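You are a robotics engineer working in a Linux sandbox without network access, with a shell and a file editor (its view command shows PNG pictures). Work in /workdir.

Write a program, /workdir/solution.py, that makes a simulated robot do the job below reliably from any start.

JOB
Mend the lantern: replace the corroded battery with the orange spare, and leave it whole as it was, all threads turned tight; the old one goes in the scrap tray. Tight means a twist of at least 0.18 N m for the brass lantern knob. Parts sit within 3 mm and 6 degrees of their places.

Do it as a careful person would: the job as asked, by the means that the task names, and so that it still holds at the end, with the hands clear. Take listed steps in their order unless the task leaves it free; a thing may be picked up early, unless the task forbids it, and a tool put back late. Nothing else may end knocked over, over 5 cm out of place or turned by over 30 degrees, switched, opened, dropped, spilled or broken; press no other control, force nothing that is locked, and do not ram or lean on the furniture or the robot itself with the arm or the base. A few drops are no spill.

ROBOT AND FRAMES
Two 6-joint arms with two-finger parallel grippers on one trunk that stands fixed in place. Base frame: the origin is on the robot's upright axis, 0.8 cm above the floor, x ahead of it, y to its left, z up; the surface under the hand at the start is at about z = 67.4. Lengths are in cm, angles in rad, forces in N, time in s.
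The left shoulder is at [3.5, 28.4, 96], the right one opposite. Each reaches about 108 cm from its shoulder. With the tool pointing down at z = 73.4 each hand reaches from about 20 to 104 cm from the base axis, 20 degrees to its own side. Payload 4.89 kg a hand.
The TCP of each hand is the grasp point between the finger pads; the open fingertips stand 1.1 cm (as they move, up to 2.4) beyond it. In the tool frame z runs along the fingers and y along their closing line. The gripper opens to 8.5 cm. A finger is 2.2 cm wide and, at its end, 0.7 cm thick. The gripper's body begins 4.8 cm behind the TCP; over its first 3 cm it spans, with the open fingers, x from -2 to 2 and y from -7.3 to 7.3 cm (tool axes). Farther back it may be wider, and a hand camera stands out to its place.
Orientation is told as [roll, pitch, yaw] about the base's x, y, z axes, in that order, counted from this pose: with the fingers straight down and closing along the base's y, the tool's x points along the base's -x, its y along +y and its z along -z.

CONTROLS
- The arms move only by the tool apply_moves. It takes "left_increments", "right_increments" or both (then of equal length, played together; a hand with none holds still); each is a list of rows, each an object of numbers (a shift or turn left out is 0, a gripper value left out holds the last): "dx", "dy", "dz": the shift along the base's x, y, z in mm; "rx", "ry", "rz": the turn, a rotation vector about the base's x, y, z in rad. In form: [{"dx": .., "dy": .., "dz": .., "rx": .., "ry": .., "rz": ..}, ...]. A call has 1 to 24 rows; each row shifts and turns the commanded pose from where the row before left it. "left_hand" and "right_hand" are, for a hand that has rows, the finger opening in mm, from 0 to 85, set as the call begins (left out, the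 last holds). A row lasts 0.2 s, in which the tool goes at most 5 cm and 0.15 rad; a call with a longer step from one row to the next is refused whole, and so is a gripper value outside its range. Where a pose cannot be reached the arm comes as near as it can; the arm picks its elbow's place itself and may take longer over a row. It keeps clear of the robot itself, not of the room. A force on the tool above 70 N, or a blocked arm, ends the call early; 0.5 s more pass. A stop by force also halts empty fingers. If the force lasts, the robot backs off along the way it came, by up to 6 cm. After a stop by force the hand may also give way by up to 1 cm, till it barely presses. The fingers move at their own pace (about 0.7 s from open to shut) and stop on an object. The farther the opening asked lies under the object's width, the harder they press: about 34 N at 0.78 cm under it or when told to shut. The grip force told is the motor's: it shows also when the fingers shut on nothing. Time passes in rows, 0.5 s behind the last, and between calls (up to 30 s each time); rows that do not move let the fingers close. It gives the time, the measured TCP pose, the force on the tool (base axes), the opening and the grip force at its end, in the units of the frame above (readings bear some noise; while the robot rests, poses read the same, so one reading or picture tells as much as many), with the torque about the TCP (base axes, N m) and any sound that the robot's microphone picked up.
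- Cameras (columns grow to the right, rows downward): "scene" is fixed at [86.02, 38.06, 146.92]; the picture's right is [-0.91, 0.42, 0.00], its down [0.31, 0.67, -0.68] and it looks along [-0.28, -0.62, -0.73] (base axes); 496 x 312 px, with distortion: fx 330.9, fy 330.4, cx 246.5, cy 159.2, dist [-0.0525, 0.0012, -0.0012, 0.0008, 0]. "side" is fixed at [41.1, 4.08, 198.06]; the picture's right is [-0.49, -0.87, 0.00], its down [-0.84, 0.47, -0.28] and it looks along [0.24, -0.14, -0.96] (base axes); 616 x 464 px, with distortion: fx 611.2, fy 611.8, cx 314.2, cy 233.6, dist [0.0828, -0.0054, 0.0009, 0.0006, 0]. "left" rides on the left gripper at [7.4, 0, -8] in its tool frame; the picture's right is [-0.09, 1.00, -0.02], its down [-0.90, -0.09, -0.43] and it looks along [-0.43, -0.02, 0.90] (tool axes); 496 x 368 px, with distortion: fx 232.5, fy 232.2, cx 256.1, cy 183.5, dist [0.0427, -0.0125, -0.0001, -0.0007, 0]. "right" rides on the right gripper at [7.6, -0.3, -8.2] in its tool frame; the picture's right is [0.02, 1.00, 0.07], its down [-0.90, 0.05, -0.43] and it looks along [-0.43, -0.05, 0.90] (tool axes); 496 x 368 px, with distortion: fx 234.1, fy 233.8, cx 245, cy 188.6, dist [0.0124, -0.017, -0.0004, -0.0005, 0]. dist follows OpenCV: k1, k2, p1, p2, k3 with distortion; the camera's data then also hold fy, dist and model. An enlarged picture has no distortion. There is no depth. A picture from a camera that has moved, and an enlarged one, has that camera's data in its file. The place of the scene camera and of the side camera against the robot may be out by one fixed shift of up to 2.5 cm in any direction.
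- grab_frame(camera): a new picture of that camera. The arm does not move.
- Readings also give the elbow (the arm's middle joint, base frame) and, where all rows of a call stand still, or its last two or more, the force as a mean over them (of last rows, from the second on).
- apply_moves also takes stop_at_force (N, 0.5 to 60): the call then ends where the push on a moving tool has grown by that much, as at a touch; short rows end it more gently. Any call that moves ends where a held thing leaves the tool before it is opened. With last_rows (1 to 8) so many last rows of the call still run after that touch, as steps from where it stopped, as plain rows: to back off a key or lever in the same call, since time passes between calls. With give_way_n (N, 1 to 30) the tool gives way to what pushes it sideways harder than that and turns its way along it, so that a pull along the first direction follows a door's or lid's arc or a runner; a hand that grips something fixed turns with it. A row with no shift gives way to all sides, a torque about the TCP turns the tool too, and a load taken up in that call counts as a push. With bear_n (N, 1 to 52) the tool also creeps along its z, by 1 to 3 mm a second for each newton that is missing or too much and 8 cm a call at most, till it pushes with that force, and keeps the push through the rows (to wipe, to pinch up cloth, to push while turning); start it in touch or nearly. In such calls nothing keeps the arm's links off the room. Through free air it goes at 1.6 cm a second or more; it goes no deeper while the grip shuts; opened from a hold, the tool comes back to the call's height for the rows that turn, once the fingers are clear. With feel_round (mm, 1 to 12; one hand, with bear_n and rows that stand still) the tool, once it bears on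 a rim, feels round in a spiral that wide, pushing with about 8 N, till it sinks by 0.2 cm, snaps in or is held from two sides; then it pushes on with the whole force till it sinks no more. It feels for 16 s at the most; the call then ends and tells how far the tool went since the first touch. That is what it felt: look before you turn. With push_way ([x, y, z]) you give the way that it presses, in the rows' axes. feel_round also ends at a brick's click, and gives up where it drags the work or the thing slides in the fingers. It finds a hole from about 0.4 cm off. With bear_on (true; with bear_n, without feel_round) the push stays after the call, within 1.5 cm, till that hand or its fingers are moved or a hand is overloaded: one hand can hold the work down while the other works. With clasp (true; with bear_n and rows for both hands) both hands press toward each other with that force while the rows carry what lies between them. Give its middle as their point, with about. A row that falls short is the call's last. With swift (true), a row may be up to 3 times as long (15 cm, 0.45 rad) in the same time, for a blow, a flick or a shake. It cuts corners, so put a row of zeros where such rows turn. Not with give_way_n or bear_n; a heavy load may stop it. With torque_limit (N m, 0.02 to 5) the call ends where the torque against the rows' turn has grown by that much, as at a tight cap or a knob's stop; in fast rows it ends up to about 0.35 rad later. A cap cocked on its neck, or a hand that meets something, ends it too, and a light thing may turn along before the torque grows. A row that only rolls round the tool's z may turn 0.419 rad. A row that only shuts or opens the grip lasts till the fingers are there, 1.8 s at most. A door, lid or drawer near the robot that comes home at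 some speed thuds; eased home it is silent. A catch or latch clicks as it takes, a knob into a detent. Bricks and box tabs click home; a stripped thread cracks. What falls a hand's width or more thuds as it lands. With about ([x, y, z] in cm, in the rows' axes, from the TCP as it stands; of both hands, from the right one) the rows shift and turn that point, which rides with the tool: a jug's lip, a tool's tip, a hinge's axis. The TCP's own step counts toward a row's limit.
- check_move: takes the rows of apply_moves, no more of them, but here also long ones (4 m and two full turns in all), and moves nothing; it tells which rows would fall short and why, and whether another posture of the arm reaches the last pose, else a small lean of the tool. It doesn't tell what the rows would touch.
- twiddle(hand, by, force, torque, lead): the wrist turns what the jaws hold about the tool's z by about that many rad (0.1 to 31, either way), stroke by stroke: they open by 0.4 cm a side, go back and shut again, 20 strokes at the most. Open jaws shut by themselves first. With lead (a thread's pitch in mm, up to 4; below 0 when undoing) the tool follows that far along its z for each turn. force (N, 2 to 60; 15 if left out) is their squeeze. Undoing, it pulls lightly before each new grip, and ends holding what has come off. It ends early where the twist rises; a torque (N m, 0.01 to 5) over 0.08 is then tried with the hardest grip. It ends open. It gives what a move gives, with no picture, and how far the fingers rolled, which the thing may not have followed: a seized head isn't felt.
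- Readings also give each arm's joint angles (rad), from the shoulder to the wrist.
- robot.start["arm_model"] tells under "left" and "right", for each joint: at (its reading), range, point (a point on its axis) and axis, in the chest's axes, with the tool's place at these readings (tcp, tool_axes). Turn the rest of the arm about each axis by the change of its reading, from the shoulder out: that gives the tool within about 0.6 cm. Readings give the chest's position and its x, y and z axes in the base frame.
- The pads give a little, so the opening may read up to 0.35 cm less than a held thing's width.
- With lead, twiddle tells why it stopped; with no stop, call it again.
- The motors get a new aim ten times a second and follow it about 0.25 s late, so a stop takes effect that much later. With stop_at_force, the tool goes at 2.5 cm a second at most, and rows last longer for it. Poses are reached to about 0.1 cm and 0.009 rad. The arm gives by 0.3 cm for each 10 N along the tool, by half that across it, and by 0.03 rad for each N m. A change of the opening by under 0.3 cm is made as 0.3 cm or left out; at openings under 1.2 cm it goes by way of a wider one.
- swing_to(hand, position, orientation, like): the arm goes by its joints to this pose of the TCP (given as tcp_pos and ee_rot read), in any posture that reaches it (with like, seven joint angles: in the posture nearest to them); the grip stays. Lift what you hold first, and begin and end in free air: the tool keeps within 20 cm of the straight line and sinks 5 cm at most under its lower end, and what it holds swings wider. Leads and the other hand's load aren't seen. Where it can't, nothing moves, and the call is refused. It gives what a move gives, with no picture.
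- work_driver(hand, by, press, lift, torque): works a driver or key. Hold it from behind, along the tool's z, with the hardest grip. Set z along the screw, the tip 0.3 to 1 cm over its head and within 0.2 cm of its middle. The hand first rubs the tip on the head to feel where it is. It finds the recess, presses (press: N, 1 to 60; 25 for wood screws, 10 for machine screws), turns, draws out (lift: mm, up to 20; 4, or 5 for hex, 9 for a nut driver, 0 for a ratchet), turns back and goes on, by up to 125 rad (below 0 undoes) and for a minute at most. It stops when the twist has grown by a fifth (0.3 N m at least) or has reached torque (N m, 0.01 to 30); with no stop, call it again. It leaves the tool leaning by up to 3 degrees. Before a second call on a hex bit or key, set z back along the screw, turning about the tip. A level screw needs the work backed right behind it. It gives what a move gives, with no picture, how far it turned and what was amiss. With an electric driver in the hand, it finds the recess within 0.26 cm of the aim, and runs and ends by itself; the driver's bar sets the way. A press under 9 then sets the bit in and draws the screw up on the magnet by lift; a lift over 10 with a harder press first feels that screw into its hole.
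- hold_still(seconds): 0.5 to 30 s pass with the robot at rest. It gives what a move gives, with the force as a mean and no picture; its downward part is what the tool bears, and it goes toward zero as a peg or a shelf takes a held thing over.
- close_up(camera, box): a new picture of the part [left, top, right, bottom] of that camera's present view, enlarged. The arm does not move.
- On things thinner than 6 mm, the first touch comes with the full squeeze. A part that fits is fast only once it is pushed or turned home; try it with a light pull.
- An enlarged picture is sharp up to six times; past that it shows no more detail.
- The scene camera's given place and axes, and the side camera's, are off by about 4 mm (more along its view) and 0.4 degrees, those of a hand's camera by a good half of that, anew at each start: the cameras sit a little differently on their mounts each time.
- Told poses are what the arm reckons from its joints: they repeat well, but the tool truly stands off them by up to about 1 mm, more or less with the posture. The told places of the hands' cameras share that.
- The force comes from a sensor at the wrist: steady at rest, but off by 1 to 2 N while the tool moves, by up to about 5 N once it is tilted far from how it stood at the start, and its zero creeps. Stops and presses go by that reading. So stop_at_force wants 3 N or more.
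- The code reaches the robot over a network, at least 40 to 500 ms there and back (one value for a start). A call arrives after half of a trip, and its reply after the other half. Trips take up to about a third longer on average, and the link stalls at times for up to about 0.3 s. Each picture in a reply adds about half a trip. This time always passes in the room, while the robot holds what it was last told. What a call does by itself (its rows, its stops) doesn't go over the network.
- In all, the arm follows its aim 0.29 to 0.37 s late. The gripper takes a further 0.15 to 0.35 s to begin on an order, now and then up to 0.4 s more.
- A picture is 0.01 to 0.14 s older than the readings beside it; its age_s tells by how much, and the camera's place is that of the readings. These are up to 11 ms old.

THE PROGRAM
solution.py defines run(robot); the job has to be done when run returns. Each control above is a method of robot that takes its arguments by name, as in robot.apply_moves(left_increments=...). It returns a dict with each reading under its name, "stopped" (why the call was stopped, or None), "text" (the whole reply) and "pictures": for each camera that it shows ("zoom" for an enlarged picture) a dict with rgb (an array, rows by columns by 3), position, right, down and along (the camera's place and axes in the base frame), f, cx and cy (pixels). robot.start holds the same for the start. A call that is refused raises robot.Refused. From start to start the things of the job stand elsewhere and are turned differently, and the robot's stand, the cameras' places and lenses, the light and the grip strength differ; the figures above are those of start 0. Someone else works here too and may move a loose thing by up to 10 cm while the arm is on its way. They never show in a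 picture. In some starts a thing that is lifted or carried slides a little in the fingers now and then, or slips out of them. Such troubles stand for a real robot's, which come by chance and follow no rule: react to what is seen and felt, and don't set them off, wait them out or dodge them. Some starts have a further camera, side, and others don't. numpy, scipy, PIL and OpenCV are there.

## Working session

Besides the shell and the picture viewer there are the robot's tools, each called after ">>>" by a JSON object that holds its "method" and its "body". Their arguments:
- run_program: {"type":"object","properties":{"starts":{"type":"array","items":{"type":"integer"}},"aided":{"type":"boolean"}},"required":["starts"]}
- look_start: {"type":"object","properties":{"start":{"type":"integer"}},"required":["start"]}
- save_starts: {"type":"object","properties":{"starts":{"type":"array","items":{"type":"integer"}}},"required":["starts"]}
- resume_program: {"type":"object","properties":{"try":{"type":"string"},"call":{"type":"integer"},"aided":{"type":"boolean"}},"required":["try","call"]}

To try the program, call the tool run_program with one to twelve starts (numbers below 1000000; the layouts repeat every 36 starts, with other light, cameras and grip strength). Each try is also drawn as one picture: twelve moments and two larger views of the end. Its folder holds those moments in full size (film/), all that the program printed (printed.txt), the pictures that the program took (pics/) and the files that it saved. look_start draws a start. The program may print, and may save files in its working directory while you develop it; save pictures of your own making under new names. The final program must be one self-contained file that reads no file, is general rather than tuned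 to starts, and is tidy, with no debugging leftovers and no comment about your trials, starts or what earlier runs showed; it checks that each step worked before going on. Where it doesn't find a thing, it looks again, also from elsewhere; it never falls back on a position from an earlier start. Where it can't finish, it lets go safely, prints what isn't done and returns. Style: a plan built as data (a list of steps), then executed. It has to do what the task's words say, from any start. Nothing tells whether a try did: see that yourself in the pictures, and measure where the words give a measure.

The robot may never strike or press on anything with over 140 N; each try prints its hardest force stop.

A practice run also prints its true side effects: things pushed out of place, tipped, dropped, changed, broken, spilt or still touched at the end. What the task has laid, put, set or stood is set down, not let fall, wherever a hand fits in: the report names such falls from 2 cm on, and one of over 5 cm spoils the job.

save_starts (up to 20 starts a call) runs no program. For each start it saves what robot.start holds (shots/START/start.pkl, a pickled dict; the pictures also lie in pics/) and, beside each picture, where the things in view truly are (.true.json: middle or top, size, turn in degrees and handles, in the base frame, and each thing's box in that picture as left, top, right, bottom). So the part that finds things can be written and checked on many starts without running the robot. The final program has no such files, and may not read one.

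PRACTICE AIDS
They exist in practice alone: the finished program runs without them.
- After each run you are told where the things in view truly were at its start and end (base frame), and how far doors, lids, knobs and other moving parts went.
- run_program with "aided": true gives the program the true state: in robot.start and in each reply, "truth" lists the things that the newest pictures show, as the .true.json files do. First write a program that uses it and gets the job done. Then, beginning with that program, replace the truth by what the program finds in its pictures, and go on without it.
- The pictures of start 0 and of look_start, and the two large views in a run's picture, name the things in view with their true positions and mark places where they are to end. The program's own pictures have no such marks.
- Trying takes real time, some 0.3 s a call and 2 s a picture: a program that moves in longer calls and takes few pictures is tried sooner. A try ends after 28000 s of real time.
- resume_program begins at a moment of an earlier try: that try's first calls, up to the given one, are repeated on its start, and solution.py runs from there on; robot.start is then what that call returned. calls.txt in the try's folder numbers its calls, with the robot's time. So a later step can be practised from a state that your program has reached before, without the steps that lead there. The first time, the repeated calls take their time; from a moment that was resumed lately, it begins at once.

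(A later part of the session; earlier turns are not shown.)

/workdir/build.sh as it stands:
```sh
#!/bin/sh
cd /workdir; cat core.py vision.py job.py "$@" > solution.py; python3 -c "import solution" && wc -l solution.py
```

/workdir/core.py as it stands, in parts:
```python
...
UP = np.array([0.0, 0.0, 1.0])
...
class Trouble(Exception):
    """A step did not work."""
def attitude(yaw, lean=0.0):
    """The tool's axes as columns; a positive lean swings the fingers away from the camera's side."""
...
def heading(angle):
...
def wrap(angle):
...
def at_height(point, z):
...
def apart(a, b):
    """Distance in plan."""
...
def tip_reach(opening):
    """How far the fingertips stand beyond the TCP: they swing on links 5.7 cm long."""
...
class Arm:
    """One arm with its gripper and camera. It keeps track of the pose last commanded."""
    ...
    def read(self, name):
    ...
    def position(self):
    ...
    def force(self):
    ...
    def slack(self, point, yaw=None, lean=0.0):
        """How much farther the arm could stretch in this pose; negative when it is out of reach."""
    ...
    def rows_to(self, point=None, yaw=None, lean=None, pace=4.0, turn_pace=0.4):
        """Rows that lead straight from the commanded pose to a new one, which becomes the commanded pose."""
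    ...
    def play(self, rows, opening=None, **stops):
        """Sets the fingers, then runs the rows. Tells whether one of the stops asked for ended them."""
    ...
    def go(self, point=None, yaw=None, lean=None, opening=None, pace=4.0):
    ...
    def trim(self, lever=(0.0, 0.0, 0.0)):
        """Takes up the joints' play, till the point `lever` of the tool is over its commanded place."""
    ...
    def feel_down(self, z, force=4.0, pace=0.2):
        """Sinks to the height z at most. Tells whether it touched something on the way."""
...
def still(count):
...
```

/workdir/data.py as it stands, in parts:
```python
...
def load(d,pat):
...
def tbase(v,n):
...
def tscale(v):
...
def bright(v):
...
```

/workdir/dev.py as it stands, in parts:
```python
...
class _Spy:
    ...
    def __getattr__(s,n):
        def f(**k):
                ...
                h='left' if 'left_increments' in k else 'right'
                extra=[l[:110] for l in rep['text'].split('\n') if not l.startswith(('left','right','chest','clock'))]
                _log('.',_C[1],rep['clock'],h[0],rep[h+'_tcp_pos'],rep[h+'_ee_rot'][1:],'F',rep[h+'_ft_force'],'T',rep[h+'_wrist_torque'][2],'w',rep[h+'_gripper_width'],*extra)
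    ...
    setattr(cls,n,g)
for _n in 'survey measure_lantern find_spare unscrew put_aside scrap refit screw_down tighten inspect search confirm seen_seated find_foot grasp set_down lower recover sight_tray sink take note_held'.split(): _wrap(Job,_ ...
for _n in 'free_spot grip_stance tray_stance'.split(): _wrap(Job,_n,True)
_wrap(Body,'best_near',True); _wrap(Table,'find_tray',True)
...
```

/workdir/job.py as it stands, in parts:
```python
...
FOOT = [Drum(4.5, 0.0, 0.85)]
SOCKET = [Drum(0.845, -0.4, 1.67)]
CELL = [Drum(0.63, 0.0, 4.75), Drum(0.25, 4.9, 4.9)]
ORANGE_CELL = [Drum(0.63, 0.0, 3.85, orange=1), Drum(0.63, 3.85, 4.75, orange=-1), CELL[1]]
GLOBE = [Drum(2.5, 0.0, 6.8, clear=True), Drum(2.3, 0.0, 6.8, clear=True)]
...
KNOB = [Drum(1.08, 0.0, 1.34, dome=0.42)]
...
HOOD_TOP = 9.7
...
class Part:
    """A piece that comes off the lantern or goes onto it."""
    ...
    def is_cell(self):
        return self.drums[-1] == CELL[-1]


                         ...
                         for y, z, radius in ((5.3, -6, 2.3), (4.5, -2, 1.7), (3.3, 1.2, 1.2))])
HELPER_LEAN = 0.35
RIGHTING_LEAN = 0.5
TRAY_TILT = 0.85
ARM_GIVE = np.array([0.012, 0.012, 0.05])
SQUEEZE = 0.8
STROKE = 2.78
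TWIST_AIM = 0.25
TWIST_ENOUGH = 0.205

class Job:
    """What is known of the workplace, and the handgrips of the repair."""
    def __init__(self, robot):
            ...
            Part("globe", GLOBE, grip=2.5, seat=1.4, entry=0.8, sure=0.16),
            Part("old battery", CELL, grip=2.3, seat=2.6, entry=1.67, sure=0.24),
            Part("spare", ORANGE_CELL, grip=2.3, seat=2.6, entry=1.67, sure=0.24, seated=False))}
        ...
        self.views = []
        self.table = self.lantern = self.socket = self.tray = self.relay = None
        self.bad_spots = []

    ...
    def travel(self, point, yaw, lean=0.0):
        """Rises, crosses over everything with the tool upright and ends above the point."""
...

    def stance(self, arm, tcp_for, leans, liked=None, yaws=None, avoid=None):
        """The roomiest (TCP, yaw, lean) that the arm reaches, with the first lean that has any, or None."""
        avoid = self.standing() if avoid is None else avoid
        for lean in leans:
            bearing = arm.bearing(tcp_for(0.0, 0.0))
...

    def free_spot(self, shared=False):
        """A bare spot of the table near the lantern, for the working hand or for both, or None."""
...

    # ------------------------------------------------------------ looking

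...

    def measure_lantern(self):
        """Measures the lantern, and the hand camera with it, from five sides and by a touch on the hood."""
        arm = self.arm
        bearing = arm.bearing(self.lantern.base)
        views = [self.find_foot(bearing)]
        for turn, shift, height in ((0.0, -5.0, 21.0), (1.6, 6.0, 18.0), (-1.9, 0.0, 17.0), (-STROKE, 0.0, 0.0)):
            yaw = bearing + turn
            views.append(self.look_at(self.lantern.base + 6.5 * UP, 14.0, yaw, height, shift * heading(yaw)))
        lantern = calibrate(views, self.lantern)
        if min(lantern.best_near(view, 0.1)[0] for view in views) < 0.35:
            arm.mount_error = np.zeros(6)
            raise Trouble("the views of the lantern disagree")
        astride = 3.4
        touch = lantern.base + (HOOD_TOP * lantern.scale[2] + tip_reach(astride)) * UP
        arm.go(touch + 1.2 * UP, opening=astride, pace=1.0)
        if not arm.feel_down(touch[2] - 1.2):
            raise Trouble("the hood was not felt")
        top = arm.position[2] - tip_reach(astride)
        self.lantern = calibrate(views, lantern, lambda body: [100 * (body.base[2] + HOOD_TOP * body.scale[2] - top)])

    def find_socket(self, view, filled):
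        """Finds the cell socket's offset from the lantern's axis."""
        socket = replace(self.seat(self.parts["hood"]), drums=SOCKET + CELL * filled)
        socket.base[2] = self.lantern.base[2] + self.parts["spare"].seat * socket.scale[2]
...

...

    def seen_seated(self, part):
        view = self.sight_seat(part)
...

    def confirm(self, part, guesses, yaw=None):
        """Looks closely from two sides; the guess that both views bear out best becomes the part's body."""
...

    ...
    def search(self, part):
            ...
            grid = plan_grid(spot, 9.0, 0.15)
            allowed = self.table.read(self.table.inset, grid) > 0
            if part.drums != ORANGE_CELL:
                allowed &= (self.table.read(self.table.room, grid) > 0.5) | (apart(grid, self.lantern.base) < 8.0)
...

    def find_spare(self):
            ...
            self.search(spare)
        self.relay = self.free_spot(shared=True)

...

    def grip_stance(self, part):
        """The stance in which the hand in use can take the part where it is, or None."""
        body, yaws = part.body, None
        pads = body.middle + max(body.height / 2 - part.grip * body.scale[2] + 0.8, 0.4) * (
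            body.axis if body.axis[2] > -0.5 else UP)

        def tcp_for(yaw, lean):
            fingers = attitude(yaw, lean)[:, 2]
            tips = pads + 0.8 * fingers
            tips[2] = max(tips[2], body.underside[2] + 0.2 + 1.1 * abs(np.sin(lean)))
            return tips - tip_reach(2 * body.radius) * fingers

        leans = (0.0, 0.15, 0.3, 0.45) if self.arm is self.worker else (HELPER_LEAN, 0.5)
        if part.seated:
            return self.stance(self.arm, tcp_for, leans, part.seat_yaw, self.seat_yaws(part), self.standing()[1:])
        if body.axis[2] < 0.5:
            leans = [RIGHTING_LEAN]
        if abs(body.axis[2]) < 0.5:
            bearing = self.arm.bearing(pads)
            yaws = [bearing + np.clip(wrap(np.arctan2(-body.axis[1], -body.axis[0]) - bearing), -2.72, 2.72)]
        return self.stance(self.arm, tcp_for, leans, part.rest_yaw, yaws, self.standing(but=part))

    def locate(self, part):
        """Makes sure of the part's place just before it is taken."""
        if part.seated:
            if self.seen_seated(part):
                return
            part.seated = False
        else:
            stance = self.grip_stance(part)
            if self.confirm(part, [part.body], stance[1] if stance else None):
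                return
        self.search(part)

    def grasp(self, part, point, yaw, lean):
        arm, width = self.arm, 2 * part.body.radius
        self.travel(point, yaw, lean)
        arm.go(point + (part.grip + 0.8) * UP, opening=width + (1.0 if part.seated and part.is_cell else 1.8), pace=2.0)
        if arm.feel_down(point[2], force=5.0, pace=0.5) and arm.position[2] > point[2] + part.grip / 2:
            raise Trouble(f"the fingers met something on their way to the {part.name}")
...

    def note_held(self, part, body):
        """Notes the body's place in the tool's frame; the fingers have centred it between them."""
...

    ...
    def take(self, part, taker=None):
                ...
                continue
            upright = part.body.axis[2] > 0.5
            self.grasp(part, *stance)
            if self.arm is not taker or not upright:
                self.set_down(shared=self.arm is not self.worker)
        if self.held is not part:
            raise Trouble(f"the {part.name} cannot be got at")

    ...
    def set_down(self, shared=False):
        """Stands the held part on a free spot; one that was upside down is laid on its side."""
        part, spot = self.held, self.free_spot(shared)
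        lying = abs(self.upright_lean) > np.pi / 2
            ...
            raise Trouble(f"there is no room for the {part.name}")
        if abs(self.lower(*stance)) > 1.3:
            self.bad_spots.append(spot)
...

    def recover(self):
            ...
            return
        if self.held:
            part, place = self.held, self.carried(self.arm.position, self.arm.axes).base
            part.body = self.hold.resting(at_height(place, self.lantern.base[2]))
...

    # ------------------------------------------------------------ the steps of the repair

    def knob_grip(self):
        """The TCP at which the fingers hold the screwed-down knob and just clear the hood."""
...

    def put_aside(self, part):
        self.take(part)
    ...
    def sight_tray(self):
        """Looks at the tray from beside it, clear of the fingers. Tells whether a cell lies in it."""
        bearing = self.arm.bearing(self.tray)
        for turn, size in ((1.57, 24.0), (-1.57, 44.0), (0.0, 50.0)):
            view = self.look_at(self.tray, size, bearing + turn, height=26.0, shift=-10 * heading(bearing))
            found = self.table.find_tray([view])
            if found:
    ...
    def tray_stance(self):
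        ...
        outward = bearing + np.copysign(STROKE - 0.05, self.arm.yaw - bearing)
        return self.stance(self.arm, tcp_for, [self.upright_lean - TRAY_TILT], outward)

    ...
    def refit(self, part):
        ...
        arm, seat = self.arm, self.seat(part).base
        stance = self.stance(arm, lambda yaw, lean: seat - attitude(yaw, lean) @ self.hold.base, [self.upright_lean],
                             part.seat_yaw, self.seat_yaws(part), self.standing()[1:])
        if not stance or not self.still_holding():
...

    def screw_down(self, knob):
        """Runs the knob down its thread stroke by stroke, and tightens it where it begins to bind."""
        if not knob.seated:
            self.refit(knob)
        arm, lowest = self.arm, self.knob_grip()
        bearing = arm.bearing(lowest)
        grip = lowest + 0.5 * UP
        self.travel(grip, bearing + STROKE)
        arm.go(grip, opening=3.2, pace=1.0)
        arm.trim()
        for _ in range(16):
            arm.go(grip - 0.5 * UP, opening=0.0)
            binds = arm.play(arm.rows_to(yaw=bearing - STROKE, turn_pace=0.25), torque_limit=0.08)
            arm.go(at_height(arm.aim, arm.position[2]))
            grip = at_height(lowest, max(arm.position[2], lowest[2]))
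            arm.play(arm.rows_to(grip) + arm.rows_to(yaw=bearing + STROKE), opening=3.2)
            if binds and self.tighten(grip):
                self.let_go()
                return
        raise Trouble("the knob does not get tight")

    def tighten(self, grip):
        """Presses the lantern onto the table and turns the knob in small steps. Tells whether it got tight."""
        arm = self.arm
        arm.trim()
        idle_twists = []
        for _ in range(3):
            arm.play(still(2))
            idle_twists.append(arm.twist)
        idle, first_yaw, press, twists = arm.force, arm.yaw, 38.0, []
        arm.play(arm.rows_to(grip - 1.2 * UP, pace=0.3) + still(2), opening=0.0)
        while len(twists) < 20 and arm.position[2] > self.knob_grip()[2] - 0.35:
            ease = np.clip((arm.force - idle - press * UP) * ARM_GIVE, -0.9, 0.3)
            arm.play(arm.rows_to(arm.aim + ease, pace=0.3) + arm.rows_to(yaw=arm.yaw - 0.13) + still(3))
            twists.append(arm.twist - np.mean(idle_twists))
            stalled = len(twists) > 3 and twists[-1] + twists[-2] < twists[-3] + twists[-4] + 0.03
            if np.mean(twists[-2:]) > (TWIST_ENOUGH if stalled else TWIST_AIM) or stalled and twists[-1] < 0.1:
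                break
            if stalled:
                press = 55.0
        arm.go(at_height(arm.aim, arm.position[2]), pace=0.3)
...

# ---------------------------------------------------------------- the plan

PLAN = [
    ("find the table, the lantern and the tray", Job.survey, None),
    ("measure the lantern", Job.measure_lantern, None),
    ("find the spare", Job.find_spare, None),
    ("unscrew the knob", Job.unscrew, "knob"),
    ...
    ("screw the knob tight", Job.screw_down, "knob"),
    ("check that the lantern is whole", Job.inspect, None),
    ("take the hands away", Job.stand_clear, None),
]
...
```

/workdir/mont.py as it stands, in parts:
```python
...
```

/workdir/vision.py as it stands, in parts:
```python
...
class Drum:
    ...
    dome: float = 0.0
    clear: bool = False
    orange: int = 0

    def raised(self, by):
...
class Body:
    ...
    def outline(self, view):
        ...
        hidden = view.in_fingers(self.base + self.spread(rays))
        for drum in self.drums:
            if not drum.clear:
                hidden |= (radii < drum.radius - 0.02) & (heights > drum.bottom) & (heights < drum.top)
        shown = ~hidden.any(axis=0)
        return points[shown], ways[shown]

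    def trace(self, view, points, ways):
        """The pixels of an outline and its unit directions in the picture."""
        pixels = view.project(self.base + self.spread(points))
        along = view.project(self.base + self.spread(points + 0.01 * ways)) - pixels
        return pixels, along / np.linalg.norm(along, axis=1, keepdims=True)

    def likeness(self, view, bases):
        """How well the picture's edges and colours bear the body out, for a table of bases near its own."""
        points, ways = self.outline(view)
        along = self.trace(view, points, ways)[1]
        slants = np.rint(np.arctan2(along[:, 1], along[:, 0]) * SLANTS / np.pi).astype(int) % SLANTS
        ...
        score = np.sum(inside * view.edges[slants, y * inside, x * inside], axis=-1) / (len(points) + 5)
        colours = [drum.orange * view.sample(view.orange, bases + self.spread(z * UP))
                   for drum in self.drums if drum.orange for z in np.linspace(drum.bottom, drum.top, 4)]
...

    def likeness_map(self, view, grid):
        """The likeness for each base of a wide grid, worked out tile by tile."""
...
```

```bash
cd /workdir && cat > data2.py <<'EOF'
import pickle,glob,types,re,numpy as np,cv2,time
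exec(open('core.py').read()+open('vision.py').read()+open('job.py').read())
from mont import mont
from data import N,tbase,tscale,bright,draw
def ld(f):
    r=pickle.load(open(f,'rb')); d=f.rsplit('/',1)[0]
    err=r.get('err')
    if err is None:
        c=pickle.load(open(d+'/cal.pk','rb')); err=c[1] if c[0]==r['side'] else np.zeros(6)
    a=types.SimpleNamespace(mount_error=err,side=r['side'],position=r['position'],axes=r['axes'],opening=r['opening'])
    v=View(r['pic'],a); v.truth=r['truth']; v.name=f[5:8]+'_'+f.split('start')[1][:-4]; return v
def crop(v,p,half,out=300,bodies=()):
    px=v.project(p); h=half/v.pixel_size(p); sc=out/2/h
    im=bright(v); M=np.array([[sc,0,out/2-sc*px[0]],[0,sc,out/2-sc*px[1]]])
    im=cv2.warpAffine(im,M,(out,out),flags=cv2.INTER_CUBIC)
    for b,c in zip(bodies,((0,255,0),(255,0,255),(255,255,0))):
        for q in b.trace(v,*b.outline(v))[0]: cv2.circle(im,tuple(int(x) for x in np.rint((M[:,:2]@q+M[:,2])*16)),12,c,-1,cv2.LINE_AA,4)
    return im
EOF
cat > t9.py <<'EOF'
from data2 import *
ims=[];ls=[]
for f,n in [('1/v013_confirm-spa','spare'),('1/v014_confirm-spa','spare'),('1/v022_confirm-spa','spare'),('1/v023_confirm-spa','spare'),('1/v030_find_foot','spare'),('1/v019_find_foot','old'),('0/v019_find_foot','old'),('2/v019_find_foot','old'),('4/v019_find_foot','old'),('0/v013_confirm-spa','spare'),('2/v013_confirm-spa','spare'),('4/v013_confirm-spa','spare')]:
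    try: v=ld('runs/013_start'+f+'.pkl')
    except Exception as e: print(e); continue
    b=Body(ORANGE_CELL if n=='spare' else CELL,tbase(v,n),tscale(v))
    ims.append(crop(v,b.middle,3.2,320,[b])); ls.append(v.name+' %.2f'%b.best_near(v,.3)[0])
mont(ims,4,'v/a.png',ls)
EOF
python3 t9.py
```

```text
[Errno 2] No such file or directory: 'runs/013_start4/v019_find_foot.pkl'
```

View /workdir/v/a.png

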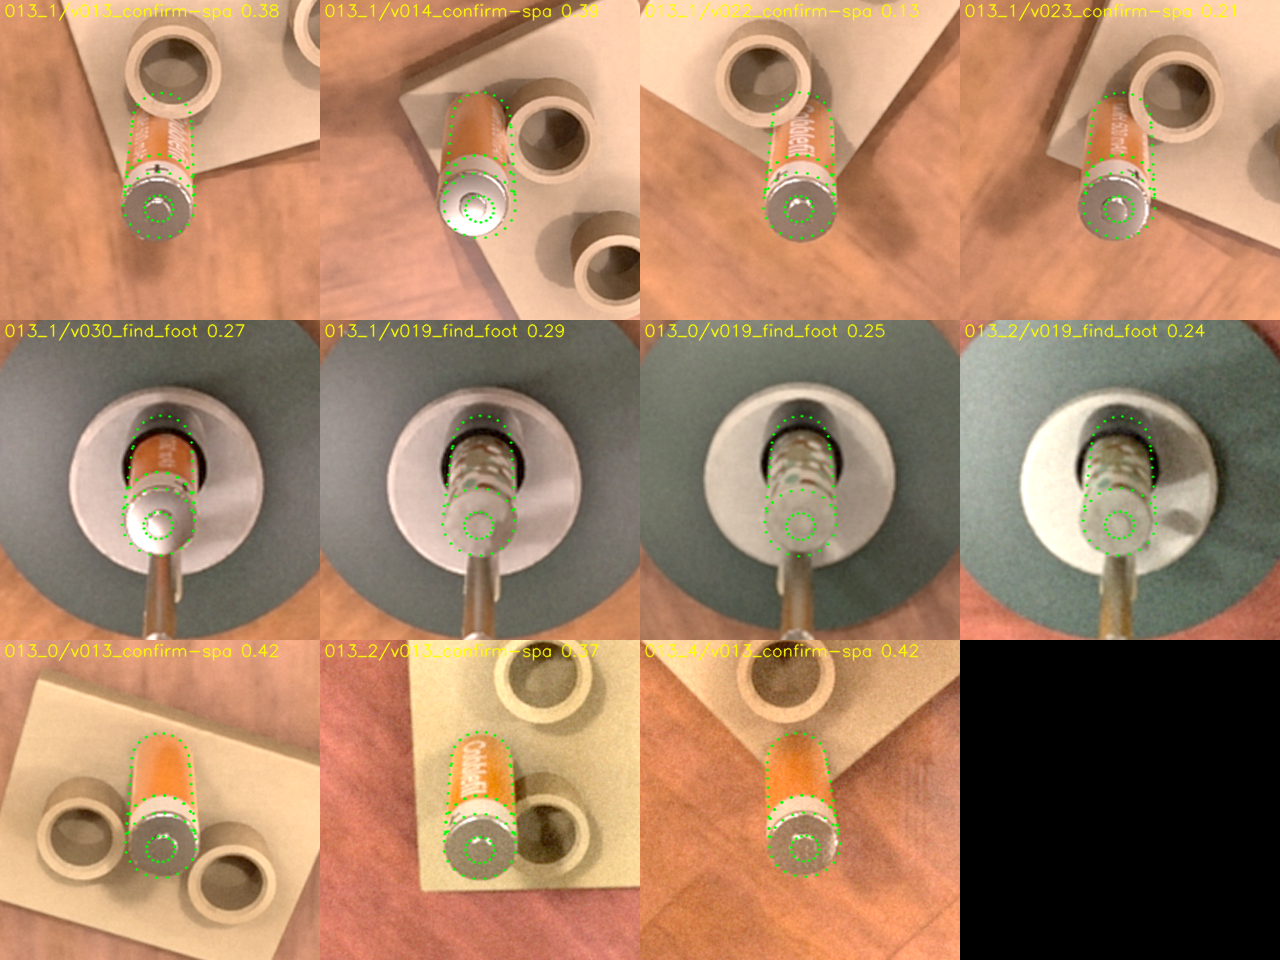

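```bash
cd /workdir && ls runs/010_start5/*.pkl | sed 's/.*\///' | tr '\n' ' '; echo; for s in 5 6 8 10; do echo == $s; grep -i -n "tight" runs/010_start$s/log.txt | cut -c1-170 | head -16; done
```

```text
v000_survey.pkl v001_survey.pkl v002_survey.pkl v003_survey.pkl v004_survey.pkl v005_survey.pkl v006_cal.pkl v007_cal.pkl v008_cal.pkl v009_cal.pkl v010_cal.pkl v011_cal.pkl v012_hand_knob_a.pkl v013_hand_knob_b.pkl v014_hand_knob_c.pkl v015_table_knob_set.pkl v016_pick_hood_lantern.pkl v017_hand_hood_a.pkl v018_hand_hood_b.pkl v019_hand_hood_c.pkl v020_table_hood_set.pkl v021_pick_globe_lantern.pkl v022_hand_globe_a.pkl v023_hand_globe_b.pkl v024_hand_globe_c.pkl v025_table_globe_set.pkl v026_pick_old_lantern.pkl v027_hand_old_a.pkl v028_hand_old_b.pkl v029_empty.pkl v030_tray.pkl v031_tray_done.pkl v032_pick_spare_table.pkl v033_hand_spare_a.pkl v034_fit_spare.pkl v035_hand_spare_b.pkl v036_hand_spare_c.pkl v037_done_spare.pkl v038_pick_globe_table.pkl v039_hand_globe_a.pkl v040_fit_globe.pkl v041_hand_globe_b.pkl v042_hand_globe_c.pkl v043_done_globe.pkl v044_pick_hood_table.pkl v045_hand_hood_a.pkl v046_fit_hood.pkl v047_hand_hood_b.pkl v048_done_hood.pkl v049_pick_knob_table.pkl v050_hand_knob_a.pkl v051_fit_knob.pkl v052_hand_knob_b.pkl v053_hand_knob_c.pkl v054_done_knob.pkl 
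== 5
56:  tight tw 0.23 push 22.0 z 2.68 aim 1.63 [-1.4 -1. ] -74.0 -86.0
57:  tight tw 0.18 push 19.1 z 2.38 aim 1.42 [-0.6 -0.7] -74.0 -87.0
58:  tight tw 0.30 push 26.3 z 2.40 aim 1.07 [ 2.4 -1.5] -78.0 -93.0
== 6
62:  tight tw 0.20 push 23.0 z 3.02 aim 1.70 [-1.7  1.4] -136.0 -15.0
63:  tight tw 0.21 push 26.3 z 3.01 aim 1.54 [-2.7 -0.5] -139.0 -21.0
64:  tight tw 0.30 push 25.7 z 3.02 aim 1.52 [-0.9 -0.6] -144.0 -29.0
== 8
56:  tight tw 0.12 push 20.7 z 2.86 aim 1.51 [0.5 0.1] -102.0 -90.0
57:  tight tw 0.23 push 25.1 z 2.84 aim 1.26 [0.  1.1] -106.0 -97.0
58:  tight tw 0.21 push 24.9 z 2.83 aim 1.21 [ 1.7 -0.1] -114.0 -105.0
59:  tight tw 0.22 push 27.8 z 2.82 aim 1.15 [-1.   1.5] -122.0 -113.0
60:  tight tw 0.22 push 26.2 z 2.81 aim 1.21 [-1.7  0.5] -130.0 -121.0
61:  tight tw 0.22 push 25.8 z 2.80 aim 1.21 [0.4 0.8] -138.0 -130.0
62:  tight tw 0.25 push 25.9 z 2.80 aim 1.19 [1.5 0.5] -147.0 -138.0
63:  tight tw 0.23 push 25.1 z 2.79 aim 1.17 [ 0.8 -0.1] -155.0 -147.0
64:  tight tw 0.24 push 25.6 z 2.77 aim 1.11 [0.6 0. ] -163.0 -155.0
65:  tight tw 0.21 push 27.5 z 2.76 aim 1.08 [0.1 0. ] -172.0 -164.0
66:  tight tw 0.19 push 26.0 z 2.76 aim 1.14 [2.1 1.5] 180.0 -172.0
67:  tight tw 0.22 push 25.8 z 2.75 aim 1.12 [-0.7  0.8] 171.0 179.0
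68:  tight tw 0.22 push 26.8 z 2.75 aim 1.10 [0.  0.9] 163.0 171.0
69:  tight tw 0.20 push 26.0 z 2.74 aim 1.12 [-0.2  0.6] 155.0 162.0
== 10
57:  tight tw 0.17 push 16.8 z 2.42 aim 1.53 [-2.4 -3.4] -138.0 22.0
58:  tight tw 0.08 push 25.7 z 2.38 aim 1.08 [-4.6 -3. ] -139.0 13.0
59:  tight tw 0.19 push 25.8 z 2.38 aim 1.03 [-4.6 -3. ] -139.0 5.0
60:  tight tw 0.36 push 27.9 z 2.38 aim 0.99 [-4.6 -2.7] -139.0 -3.0
```

```bash
cd /workdir
python3 - <<'EOF'
s=open('vision.py').read()
s=s.replace('''    clear: bool = False
    orange: int = 0
''','''    clear: bool = False
    hue: str = None
''')
old=s[s.index("        colours = [drum.orange * view.sample"):s.index("    def likeness_map")]
new='''        for drum in self.drums:
            if drum.hue:
                score = score * np.clip(np.nan_to_num(self.hue_contrast(drum, view, bases)) / 0.3, 0.2, 1.0)
        return score

    def hue_contrast(self, drum, view, bases):
        """How far an orange drum is more orange than the body's top, or a grey one less so than what is beside it."""
        across = np.cross((view.camera[0] - self.base) @ self.axes, UP)
        across *= drum.radius / np.linalg.norm(across)
        strips = np.array([[view.sample(view.orange, bases + self.spread(z * UP + offset * across))
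                            for z in np.linspace(drum.bottom, drum.top, 5)] for offset in (-1.7, -0.6, 0.0, 0.6, 1.7)])
        if drum.hue == "orange":
            return strips[1:4].max(axis=(0, 1)) - view.sample(view.orange, bases + self.height * self.axis)
        return strips[::4].mean(axis=1).min(axis=0) - strips[1:4].mean(axis=(0, 1))

'''
s=s.replace(old,new)
open('vision.py','w').write(s)
s=open('job.py').read()
s=s.replace("ORANGE_CELL = [Drum(0.63, 0.0, 3.85, orange=1), Drum(0.63, 3.85, 4.75, orange=-1), CELL[1]]",
'''GREY_CELL = [Drum(0.63, 0.0, 4.75, hue="grey"), CELL[1]]
ORANGE_CELL = [Drum(0.63, 0.0, 3.85, hue="orange"), Drum(0.63, 3.85, 4.75), CELL[1]]''')
open('job.py','w').write(s)
EOF
cat > t10.py <<'EOF'
from data2 import *
def G(*p): return [f for q in p for f in sorted(glob.glob(q))]
print('spare on holder: likeness, contrast')
for f in G('runs/0[01][90]_start*/v*_pick_spare_table.pkl','runs/013_start*/v01[34]_confirm-spa.pkl','runs/013_start1/v02[23]_confirm-spa.pkl'):
    v=ld(f); b=Body(ORANGE_CELL,tbase(v,'spare'),tscale(v)); s,b2=b.best_near(v,1.5)
    print('%.2f/%.2f/%.2f'%(s,b2.hue_contrast(b2.drums[0],v,b2.base[None,None])[0,0],apart(b.base,b2.base)),end=' ')
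print()
for tag,fs,n in (('old seated',G('runs/0[01][90]_start*/v*_pick_old_lantern.pkl','runs/013_start[012]/v019_find_foot.pkl'),'old'),('spare seated',G('runs/0[01][90]_start*/v*_done_spare.pkl','runs/013_start1/v030*'),'spare'),('empty',G('runs/0[01][90]_start*/v*_empty.pkl','runs/0[01][90]_start*/v*_fit_spare.pkl'),None)):
    print(tag); R=[]
    for f in fs:
        v=ld(f)
        base=tbase(v,n) if n else tbase(ld(glob.glob(f.rsplit('/',1)[0]+'/v*pick_old_lantern.pkl')[0]),'old')
        r=[]
        for d in (CELL,[Drum(.63,4.75,4.75),CELL[1]],[Drum(.63,1.67,4.75),CELL[1]],ORANGE_CELL,SOCKET+CELL,SOCKET,SOCKET+[Drum(.68,1.67,1.67)]):
            r.append(Body(d,base,tscale(v)).best_near(v,.25)[0])
        R.append(r+[r[4]-r[5],r[4]-r[6]])
    print(np.min(R,0).round(2),'\n',np.median(R,0).round(2),'\n',np.max(R,0).round(2))
EOF
python3 t10.py
```

```text
spare on holder: likeness, contrast
0.36/0.53/0.09 0.40/0.46/0.13 0.36/0.62/0.09 0.40/0.45/0.09 0.40/0.50/0.04 0.46/0.48/0.04 0.36/0.51/0.11 0.46/0.67/0.33 0.43/0.51/0.12 0.42/0.52/0.06 0.38/0.52/0.15 0.44/0.60/0.04 0.34/0.50/0.15 0.42/0.55/0.06 0.29/0.45/0.58 0.46/0.53/0.00 0.42/0.53/0.05 0.44/0.55/0.07 0.38/0.52/0.10 0.38/0.63/0.13 0.45/0.46/0.05 0.43/0.50/0.05 0.42/0.46/0.05 0.43/0.52/0.00 0.39/0.43/0.14 0.38/0.54/0.11 
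old seated
[ 0.22  0.15  0.26  0.12  0.35  0.38  0.41 -0.1  -0.1 ] 
 [ 0.25  0.21  0.33  0.21  0.39  0.44  0.44 -0.05 -0.05] 
 [ 0.31  0.31  0.39  0.25  0.44  0.48  0.48  0.01 -0.  ]
spare seated
[ 0.24  0.22  0.28  0.23  0.34  0.4   0.4  -0.1  -0.1 ] 
 [ 0.27  0.25  0.34  0.27  0.39  0.44  0.44 -0.05 -0.04] 
 [0.31 0.31 0.38 0.31 0.43 0.48 0.47 0.   0.02]
empty
[ 0.1   0.03  0.09  0.01  0.21  0.48  0.39 -0.32 -0.22] 
 [ 0.14  0.07  0.11  0.02  0.24  0.53  0.43 -0.29 -0.19] 
 [ 0.17  0.12  0.13  0.05  0.28  0.58  0.47 -0.24 -0.15]
```

```bash
cd /workdir && cat > t11.py <<'EOF'
from data2 import *
def G(*p): return [f for q in p for f in sorted(glob.glob(q))]
for f in G('runs/0[01][90]_start*/v*_done_knob.pkl','runs/013_start1/v04[23]*','runs/013_start*/v015_find_foot.pkl','runs/010_start*/v006_cal.pkl'):
    v=ld(f); sc=tscale(v); foot=Body(FOOT,tbase(v,'foot'),sc); foot=fit_place([(v,foot.best_near(v,1)[1])])
    zs=np.arange(9.3,10.9,.03); bases=(foot.base+zs[:,None]*sc[2]*UP)[None]
    k=Body(KNOB,bases[0,20],sc); L=k.likeness(v,bases)[0]
    print(v.name,'%.2f z %.2f true %.2f'%(L.max(),zs[L.argmax()],(tbase(v,'knob')-tbase(v,'foot'))[2]/sc[2]), 'seated .5: %.2f'%Body(KNOB,foot.base+10.25*sc[2]*UP,sc).best_near(v,.5)[0])
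EOF
python3 t11.py; cat > t12.py <<'EOF'
from data2 import *
import json
for s in range(20):
    st=pickle.load(open(f'shots/{s}/start.pkl','rb')); T={}
    for f in glob.glob(f'shots/{s}/pics/*.true.json'):
        j=json.load(open(f))
        for t in (j if isinstance(j,list) else j.get('things',[])): T[t['name']]=t
    r=types.SimpleNamespace(start=st); arms=[Arm(r,x,dict(st)) for x in ('left','right')]
    out=[]
    for n in ('foot','spare','tray'):
        if N[n] in T:
            t=T[N[n]]; p=np.array([*t['centre'][:2],t['foot_top_z'][0]+19]); out.append('%s %s L%.0f R%.0f'%(n,p[:2].round(),arms[0].slack(p),arms[1].slack(p)))
    print(s,*out)
EOF
python3 t12.py
```

```text
009_1/v054_done_knob 0.52 z 9.72 true 9.66 seated .5: 0.37
009_2/v058_done_knob 0.57 z 9.84 true 9.73 seated .5: 0.49
010_10/v054_done_knob 0.56 z 9.81 true 9.79 seated .5: 0.50
010_11/v059_done_knob 0.48 z 9.72 true 9.66 seated .5: 0.37
010_12/v054_done_knob 0.58 z 9.66 true 9.69 seated .5: 0.37
010_13/v054_done_knob 0.57 z 9.72 true 9.74 seated .5: 0.43
010_4/v054_done_knob 0.55 z 9.81 true 9.79 seated .5: 0.50
010_5/v054_done_knob 0.58 z 9.84 true 9.79 seated .5: 0.49
010_6/v054_done_knob 0.57 z 9.81 true 9.78 seated .5: 0.49
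010_8/v054_done_knob 0.56 z 9.84 true 9.77 seated .5: 0.44
013_1/v042_find_foot 0.50 z 10.26 true 10.18 seated .5: 0.50
013_1/v043_inspect 0.54 z 9.72 true 9.66 seated .5: 0.41
013_0/v015_find_foot 0.48 z 9.81 true 9.80 seated .5: 0.35
013_1/v015_find_foot 0.49 z 9.78 true 9.77 seated .5: 0.37
013_2/v015_find_foot 0.46 z 9.78 true 9.73 seated .5: 0.33
013_4/v015_find_foot 0.44 z 9.90 true 9.90 seated .5: 0.42
010_10/v006_cal 0.59 z 9.93 true 9.90 seated .5: 0.56
010_11/v006_cal 0.53 z 9.75 true 9.77 seated .5: 0.45
010_12/v006_cal 0.57 z 9.72 true 9.79 seated .5: 0.46
010_13/v006_cal 0.59 z 9.81 true 9.85 seated .5: 0.54
010_14/v006_cal 0.57 z 9.63 true 9.65 seated .5: 0.44
010_3/v006_cal 0.59 z 9.75 true 9.69 seated .5: 0.53
010_4/v006_cal 0.53 z 9.93 true 9.90 seated .5: 0.50
010_5/v006_cal 0.59 z 9.87 true 9.90 seated .5: 0.56
010_6/v006_cal 0.59 z 9.90 true 9.89 seated .5: 0.54
010_7/v006_cal 0.52 z 9.75 true 9.78 seated .5: 0.43
010_8/v006_cal 0.55 z 9.78 true 9.77 seated .5: 0.49
010_9/v006_cal 0.55 z 9.90 true 9.88 seated .5: 0.51
0 foot [ 85. -15.] L-6 R8 spare [79.  9.] L11 R2 tray [ 80. -36.] L-16 R17
1 foot [ 78. -23.] L-6 R16 spare [81.  3.] L7 R4 tray [ 75. -46.] L-21 R22
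2 foot [81.  6.] L7 R1 spare [88. 23.] L6 R-14 tray [ 89. -26.] L-17 R6
3 foot [80. 34.] L17 R-15 spare [78. 49.] L18 R-25 tray [92.  7.] L-1 R-7
4 foot [92. 21.] L3 R-15 spare [90. 38.] L8 R-24
5 foot [73. 38.] L24 R-13 spare [70. 50.] L27 R-21
6 foot [81.  6.] L8 R3 spare [78. 19.] L15 R-3 tray [ 80. -24.] L-7 R16
7 foot [83. -9.] L-1 R8 spare [86. 14.] L6 R-7 tray [ 82. -36.] L-18 R15
8 foot [86.  6.] L4 R-2 spare [82. 31.] L14 R-14 tray [88. -9.] L-5 R3
9 foot [86. -2.] L-1 R1 spare [94. 11.] L-3 R-12
10 foot [81. 30.] L15 R-13 spare [80. 43.] L17 R-22
11 foot [ 78. -15.] L-1 R14 spare [83. 11.] L8 R-3 tray [ 78. -29.] L-10 R18
12 foot [81. 10.] L9 R-1 spare [75. 34.] L20 R-13 tray [ 73. -13.] L4 R17
13 foot [76. 13.] L16 R2 spare [80. 34.] L17 R-15
14 foot [ 92. -18.] L-14 R1 spare [98. 11.] L-6 R-15 tray [ 87. -35.] L-21 R10
15 foot [80.  7.] L9 R2 spare [84. 21.] L9 R-10
16 foot [86. -9.] L-4 R4 spare [93. 11.] L-2 R-11
17 foot [79. 26.] L16 R-9 spare [70. 44.] L25 R-17 tray [82. -4.] L2 R6
18 foot [75.  6.] L14 R8 spare [69. 32.] L27 R-5 tray [ 77. -14.] L1 R16
19 foot [89. 18.] L5 R-10 spare [79. 41.] L19 R-19 tray [88. -5.] L-2 R2
```

```bash
cd /workdir && python3 - <<'EOF'
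s=open('job.py').read()
def sub(a,b):
    global s
    assert s.count(a)==1,(s.count(a),a)
    s=s.replace(a,b)
def block(start,end,new):
    global s
    i=s.index(start); j=s.index(end,i); s=s[:i]+new+s[j:]

block('CELL = [Drum(0.63, 0.0, 4.75), ','GLOBE = ','''POLE = Drum(0.25, 4.9, 4.9)
CELL_HEAD = [Drum(0.63, 1.67, 4.75), POLE]
GREY_CELL = [Drum(0.63, 0.0, 4.75, hue="grey"), POLE]
ORANGE_CELL = [Drum(0.63, 0.0, 3.85, hue="orange"), Drum(0.63, 3.85, 4.75), POLE]
''')
sub("return self.drums[-1] == CELL[-1]","return POLE in self.drums")
sub('Part("old battery", CELL,','Part("old battery", GREY_CELL,')
sub("drums=SOCKET + CELL * filled","drums=SOCKET + CELL_HEAD * filled")
sub("HELPER_LEAN = 0.35","REACHING_LEAN = 0.35")
s=s.replace("HELPER_LEAN","REACHING_LEAN")
sub("TWIST_AIM = 0.25\nTWIST_ENOUGH = 0.205","TWIST_AIM = 0.27\nTWIST_ENOUGH = 0.21")
sub("self.table = self.lantern = self.socket = self.tray = self.relay = None",
    "self.table = self.lantern = self.home = self.socket = self.tray = self.relay = None")

block("    def free_spot(self","    # ------------------------------------------------------------ looking",'''    def free_spots(self, shared):
        """Bare spots of the table that the working hand reaches, or both hands; the handiest come first."""
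        spots = self.table.grid[::3, ::3].reshape(-1, 3) * [1, 1, 0] + self.lantern.base * UP
        inset, room = (self.table.read(chart, spots) for chart in (self.table.inset, self.table.room))
        taken = [(self.lantern.base, 10.5), (self.tray, 11.0)] + [(body.middle, 8.5) for body in self.standing()]
        taken += [(spot, 7.5) for spot in self.bad_spots + ([] if shared or self.relay is None else [self.relay])]
        margin = np.min([inset - 4.5, room - 4.5] + [apart(spots, place) - gap for place, gap in taken], axis=0)
        cost = apart(spots, self.lantern.base) - 1.5 * inset.clip(0, 12) - 30 * margin.clip(max=0)
        for spot in spots[margin > -1.5][np.argsort(cost[margin > -1.5])]:
            above = spot + 20 * UP
            if self.worker.slack(above) > 1.0 and (
                    not shared or self.helper.slack(above, self.helper.bearing(spot), REACHING_LEAN) > 1.0):
                yield spot

''')

block("    def measure_lantern(self","    def find_socket",'''    def measure_lantern(self):
        """Measures the lantern, and the hand camera with it, from five sides and by a touch on the hood."""
        arm = self.arm
        bearing = arm.bearing(self.lantern.base)
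        views = [self.find_foot(bearing)]
        for turn, shift, height in ((0.0, -5.0, 21.0), (1.6, 6.0, 18.0), (-1.9, 0.0, 17.0), (-STROKE, 0.0, 0.0)):
            yaw = bearing + turn
            views.append(self.look_at(self.lantern.base + 6.5 * UP, 14.0, yaw, height, shift * heading(yaw)))
        seen = calibrate(views, self.lantern)
        if min(seen.best_near(view, 0.1)[0] for view in views) < 0.35:
            arm.mount_error = np.zeros(6)
            raise Trouble("the views of the lantern disagree")
        astride = 3.4
        touch = seen.base + (HOOD_TOP * seen.scale[2] + tip_reach(astride)) * UP
        arm.go(touch + 1.2 * UP, opening=astride, pace=1.0)
        if not arm.feel_down(touch[2] - 1.2):
            raise Trouble("the hood was not felt")
        top = arm.position[2] - tip_reach(astride)
        self.lantern = calibrate(views, seen, lambda body: [100 * (body.base[2] + HOOD_TOP * body.scale[2] - top)])

''')

block("    def seen_seated(self","    def confirm(",'''    def sight_knob(self, yaw):
        """The likeness of the knob on the rod, and the gap that it leaves above the hood."""
        view = self.find_foot(yaw)
        gaps = np.arange(0.0, 1.2, 0.03)
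        bases = self.lantern.base + np.outer(HOOD_TOP * self.lantern.scale[2] + gaps, UP)
        return max(zip(self.seat(self.parts["knob"]).likeness(view, bases[None])[0], gaps))

    def seen_seated(self, part):
        if part.drums == KNOB:
            return self.sight_knob(self.arm.yaw)[0] > part.sure
        view = self.sight_seat(part)
        if part.is_cell:
            return replace(self.seat(part), drums=CELL_HEAD).best_near(view, 0.25)[0] > 0.2
        return self.seat(part).best_near(view, 0.25)[0] > part.sure

''')
sub("allowed = self.table.read(self.table.inset, grid) > 0\n","allowed = (self.table.read(self.table.inset, grid) > 0) & (apart(grid, self.lantern.base) > 2.5)\n")
sub("self.relay = self.free_spot(shared=True)","self.relay = next(self.free_spots(shared=True), None)")

block("    def grip_stance(self","    def note_held",'''    def grip_stance(self, part):
        """The stance in which the hand in use can take the part where it is, or None."""
        body, yaws = part.body, None
        leans = (0.0, 0.2) * (self.arm is self.worker) + (REACHING_LEAN, 0.5, 0.7)
        if part.seated:
            return self.stance(part.grip_point, leans, part.seat_yaw, self.seat_yaws(part), self.standing()[1:])
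        if body.axis[2] < 0.5:
            leans = [RIGHTING_LEAN]
        if abs(body.axis[2]) < 0.5:
            bearing = self.arm.bearing(body.middle)
            yaws = [bearing + np.clip(wrap(np.arctan2(-body.axis[1], -body.axis[0]) - bearing), -2.72, 2.72)]
        return self.stance(part.grip_point, leans, part.rest_yaw, yaws, self.standing(but=part))

    def locate(self, part):
        """Makes sure of the part's place just before it is taken."""
        if part.seated:
            self.sight_seat(part)
            part.body = self.seat(part)
            return
        stance = self.grip_stance(part)
        if not self.confirm(part, [part.body], stance[1] if stance else None):
            self.search(part)

    def grasp(self, part, point, yaw, lean):
        arm, width = self.arm, 2 * part.body.radius
        self.travel(point, yaw, lean)
        arm.go(point + (part.grip + 0.8) * UP, opening=width + (1.0 if part.seated and part.is_cell else 1.8), pace=2.0)
        if not arm.feel_down(point[2], force=5.0, pace=0.5) or arm.position[2] < point[2] + part.grip / 2:
            arm.trim()
            arm.grip(width - SQUEEZE)
        self.check_grip(part)

    def check_grip(self, part):
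        if abs(self.arm.opening - 2 * part.body.radius) > 0.35:
            self.let_go()
            part.seated = part.seated and self.seen_seated(part)
            raise Trouble(f"the fingers missed the {part.name}")

''')
sub('''        return POLE in self.drums
''','''        return POLE in self.drums

    def grip_point(self, yaw, lean):
        """The TCP at which a tool in this attitude holds the part."""
        body, fingers = self.body, attitude(yaw, lean)[:, 2]
        above_middle = max(body.height / 2 - self.grip * body.scale[2] + 0.8, 0.4)
        tips = body.middle + above_middle * (body.axis if body.axis[2] > -0.5 else UP) + 0.8 * fingers
        tips[2] = max(tips[2], body.underside[2] + 0.2 + 1.1 * abs(np.sin(lean)))
        return tips - tip_reach(2 * body.radius) * fingers
''')
sub('''    def stance(self, arm, tcp_for, leans, liked=None, yaws=None, avoid=None):
        """The roomiest (TCP, yaw, lean) that the arm reaches, with the first lean that has any, or None."""
        avoid = self.standing() if avoid is None else avoid
''','''    def stance(self, tcp_for, leans, liked=None, yaws=None, avoid=None):
        """The roomiest (TCP, yaw, lean) that the arm reaches, with the first lean that has any, or None."""
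        arm, avoid = self.arm, self.standing() if avoid is None else avoid
''')
sub('''            upright = part.body.axis[2] > 0.5
            self.grasp(part, *stance)
            if self.arm is not taker or not upright:
''','''            self.grasp(part, *stance)
            self.note_held(part, part.body)
            if self.arm is not taker or self.upright_lean and taker is self.worker:
''')
block('        part, spot = self.held, self.free_spot(shared)','        if abs(self.lower(*stance)) > 1.3','''        part, lying = self.held, abs(self.upright_lean) > np.pi / 2
        lean = RIGHTING_LEAN - np.pi / 2 if lying else self.upright_lean
        for spot in self.free_spots(shared):
            stance = self.stance(lambda *tilt: spot - self.carried(np.zeros(3), attitude(*tilt)).underside, [lean])
            if stance:
                break
        else:
            raise Trouble(f"there is no room for the {part.name}")
''')
block('        if self.held:\n            part, place = self.held','    # ------------------------------------------------------------ the steps','''        lost = self.held
        if lost:
            place = self.carried(self.arm.position, self.arm.axes).base
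            lost.body = self.hold.resting(at_height(place, self.lantern.base[2]))
        self.let_go()
        if lost and apart(lost.body.base, self.lantern.base) < 3.0:
            lost.seated = self.seen_seated(lost)

''')

block("    def knob_grip(self","    def put_aside",'''    def carry_lantern(self, goal):
        """Carries the closed lantern by its hood to the goal, just above the table."""
        arm, hood = self.arm, self.parts["hood"]
        self.locate(hood)
        yaw, way = arm.bearing(goal), at_height(goal - self.lantern.base, 0.0)
        self.grasp(hood, hood.grip_point(yaw, REACHING_LEAN), yaw, REACHING_LEAN)
        for step in (0.9 * UP, way, -0.9 * UP):
            arm.go(arm.aim + step, pace=0.4)
        self.lantern.base = self.lantern.base + way
        self.let_go()

    def draw_near(self):
        """Brings the lantern nearer if it stands too far out for the upright tool."""
        self.find_foot(self.arm.bearing(self.lantern.base))
        place = self.lantern.base
        slack = self.arm.slack(place + 20 * UP)
        if slack < 1.8:
            self.home = place if self.home is None else self.home
            self.carry_lantern(place - (3.0 - slack) * heading(self.arm.bearing(place)))

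    def put_back(self):
        if self.home is not None and apart(self.home, self.lantern.base) > 3.0:
            self.carry_lantern(self.home)

    def knob_grip(self):
        """The TCP at which the fingers hold the screwed-down knob and just clear the hood."""
        return self.lantern.base + (HOOD_TOP * self.lantern.scale[2] + 0.5 + tip_reach(2.2)) * UP

    def reach_knob(self, knob, roll):
        """Brings the open fingers round the knob on the rod, with the wrist rolled so far. Gives the knob's gap."""
        self.use(self.worker)
        arm = self.arm
        _, gap = self.sight_knob(arm.bearing(self.lantern.base) + roll)
        knob.body = self.seat(knob)
        grip = self.knob_grip() + max(gap - 0.1, 0.0) * UP
        arm.go(grip + 1.5 * UP, opening=ROUND_KNOB, pace=2.0)
        if arm.feel_down(grip[2], force=5.0, pace=0.5):
            raise Trouble("the fingers met something on their way to the knob")
        arm.trim()
        return gap

    def unscrew(self, knob):
        """Undoes the knob stroke by stroke till a light pull lifts it; a push keeps the lantern from turning."""
        if not knob.seated:
            return
        self.reach_knob(knob, -STROKE)
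        arm = self.arm
        arm.play(still(3))
        grip, first_yaw, idle = arm.aim, arm.yaw, arm.force[2]
        for stroke in range(14):
            press = 1.3 if stroke == 0 else 0.3
            arm.play(arm.rows_to(grip - press * UP) + still(1) + arm.rows_to(yaw=first_yaw + 2 * STROKE), opening=0.0)
            level = at_height(grip, arm.position[2])
            for pull in (0.25, 0.55):
                arm.play(arm.rows_to(level + pull * UP) + still(2))
                self.check_grip(knob)
                if arm.force[2] - idle < -2.0:
                    break
            else:
                self.note_held(knob, replace(knob.body, base=knob.body.base + (arm.position[2] - level[2]) * UP))
                return
            arm.go(level)
            grip = grip + 0.08 * UP
            arm.play(arm.rows_to(yaw=first_yaw) + arm.rows_to(grip), opening=ROUND_KNOB)
        raise Trouble("the knob does not come off")

''')
sub("SQUEEZE = 0.8\n","SQUEEZE = 0.8\nROUND_KNOB = 3.2\n")
sub('''        """Looks at the tray from beside it, clear of the fingers. Tells whether a cell lies in it."""
        bearing = self.arm.bearing(self.tray)
        for turn, size in ((1.57, 24.0), (-1.57, 44.0), (0.0, 50.0)):
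            view = self.look_at(self.tray, size, bearing + turn, height=26.0, shift=-10 * heading(bearing))
''','''        """Looks at the tray, and round about if it has been moved. Tells whether a cell lies in it."""
        for turn, size, height in ((1.57, 24.0, 19.0), (-1.57, 44.0, 30.0), (0.0, 50.0, 34.0)):
            view = self.look_at(self.tray, size, self.arm.bearing(self.tray) + turn, height)
''')
sub("self.stance(self.arm, tcp_for, [self.upright_lean - TRAY_TILT], outward)","self.stance(tcp_for, [self.upright_lean - TRAY_TILT], outward)")
sub("self.stance(arm, lambda yaw, lean: seat - attitude(yaw, lean) @ self.hold.base, [self.upright_lean],\n                             part.seat_yaw,",
    "self.stance(lambda *tilt: seat - attitude(*tilt) @ self.hold.base, [0.0],\n                             part.seat_yaw,")

block("    def screw_down(self","\n\n# ---------------------------------------------------------------- the plan",'''    def screw_down(self, knob):
        """Runs the knob down and tightens it. One that doesn't go down to the hood is taken off again."""
        if not knob.seated:
            self.refit(knob)
        for _ in range(3):
            binds = self.run_down(knob)
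            down = self.reach_knob(knob, STROKE) < 0.3
            if binds and down and self.tighten():
                return
        if not down:
            self.unscrew(knob)
        raise Trouble("the knob does not get tight")

    def run_down(self, knob):
        """Turns the knob on, stroke by stroke. Tells whether it began to bind."""
        self.reach_knob(knob, STROKE)
        arm, lowest = self.arm, self.knob_grip()
        first_yaw = arm.yaw
        for stroke in range(11):
            arm.go(arm.aim - (0.5 if stroke < 2 else 0.9) * UP, opening=0.0)
            self.check_grip(knob)
            binds = arm.play(arm.rows_to(yaw=first_yaw - 2 * STROKE, turn_pace=0.235), torque_limit=0.08)
            arm.go(at_height(lowest, arm.position[2]))
            grip = at_height(lowest, max(arm.position[2], lowest[2]))
            arm.play(arm.rows_to(grip) + arm.rows_to(yaw=first_yaw), opening=ROUND_KNOB)
            if binds:
                return True
        return False

    def tighten(self):
        """Turns the knob in small steps, pressing the lantern onto the table. Tells whether it got tight."""
        arm = self.arm
        idle_twists = []
        for _ in range(3):
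            arm.play(still(2))
            idle_twists.append(arm.twist)
        grip, idle, twists = arm.aim, arm.force, [0.0]
        arm.play(arm.rows_to(grip - 1.2 * UP, pace=0.3) + still(2), opening=0.0)
        while twists[-1] < TWIST_AIM and arm.position[2] > self.knob_grip()[2] - 0.35:
            press = 30.0 + 90.0 * twists[-1]
            ease = np.clip((arm.force - idle - press * UP) * ARM_GIVE, -0.9, 0.3)
            arm.play(arm.rows_to(arm.aim + ease, pace=0.3) + arm.rows_to(yaw=arm.yaw - 0.08) + still(3))
            twists.append(arm.twist - np.mean(idle_twists))
            if len(twists) > 4 and twists[-1] < twists[-4] + 0.02:
                break
        arm.go(at_height(grip, arm.position[2]), pace=0.3)
        self.let_go()
        return twists[-1] >= TWIST_AIM or np.mean(twists[-3:]) > TWIST_ENOUGH

    def inspect(self):
        """Looks whether the lantern is whole and the old battery still lies in the tray."""
        view = self.find_foot(self.arm.bearing(self.lantern.base))
        if self.lantern.best_near(view, 0.2)[0] < 0.35:
            raise Trouble("the lantern does not look whole")
        if not self.sight_tray():
            raise Trouble("the old battery is not seen in the tray")
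''')
sub('''    ("measure the lantern", Job.measure_lantern, None),
''','''    ("bring the lantern within reach", Job.draw_near, None),
    ("measure the lantern", Job.measure_lantern, None),
''')
sub('''    ("check that the lantern is whole", Job.inspect, None),
''','''    ("stand the lantern where it was", Job.put_back, None),
    ("look the work over", Job.inspect, None),
''')
open('job.py','w').write(s)
d=open('dev.py').read()
d=d.replace("sink take note_held'","sink take note_held draw_near put_back carry_lantern reach_knob run_down sight_knob'").replace("'free_spot grip_stance","'grip_stance")
d=d.replace("extra=[l[:110] for","extra=[l[:16]+l[28:70] if l.startswith('stopped in') else l[:110] for")
open('dev.py','w').write(d)
EOF
./build.sh dev.py
```

```text
1341 solution.py
```

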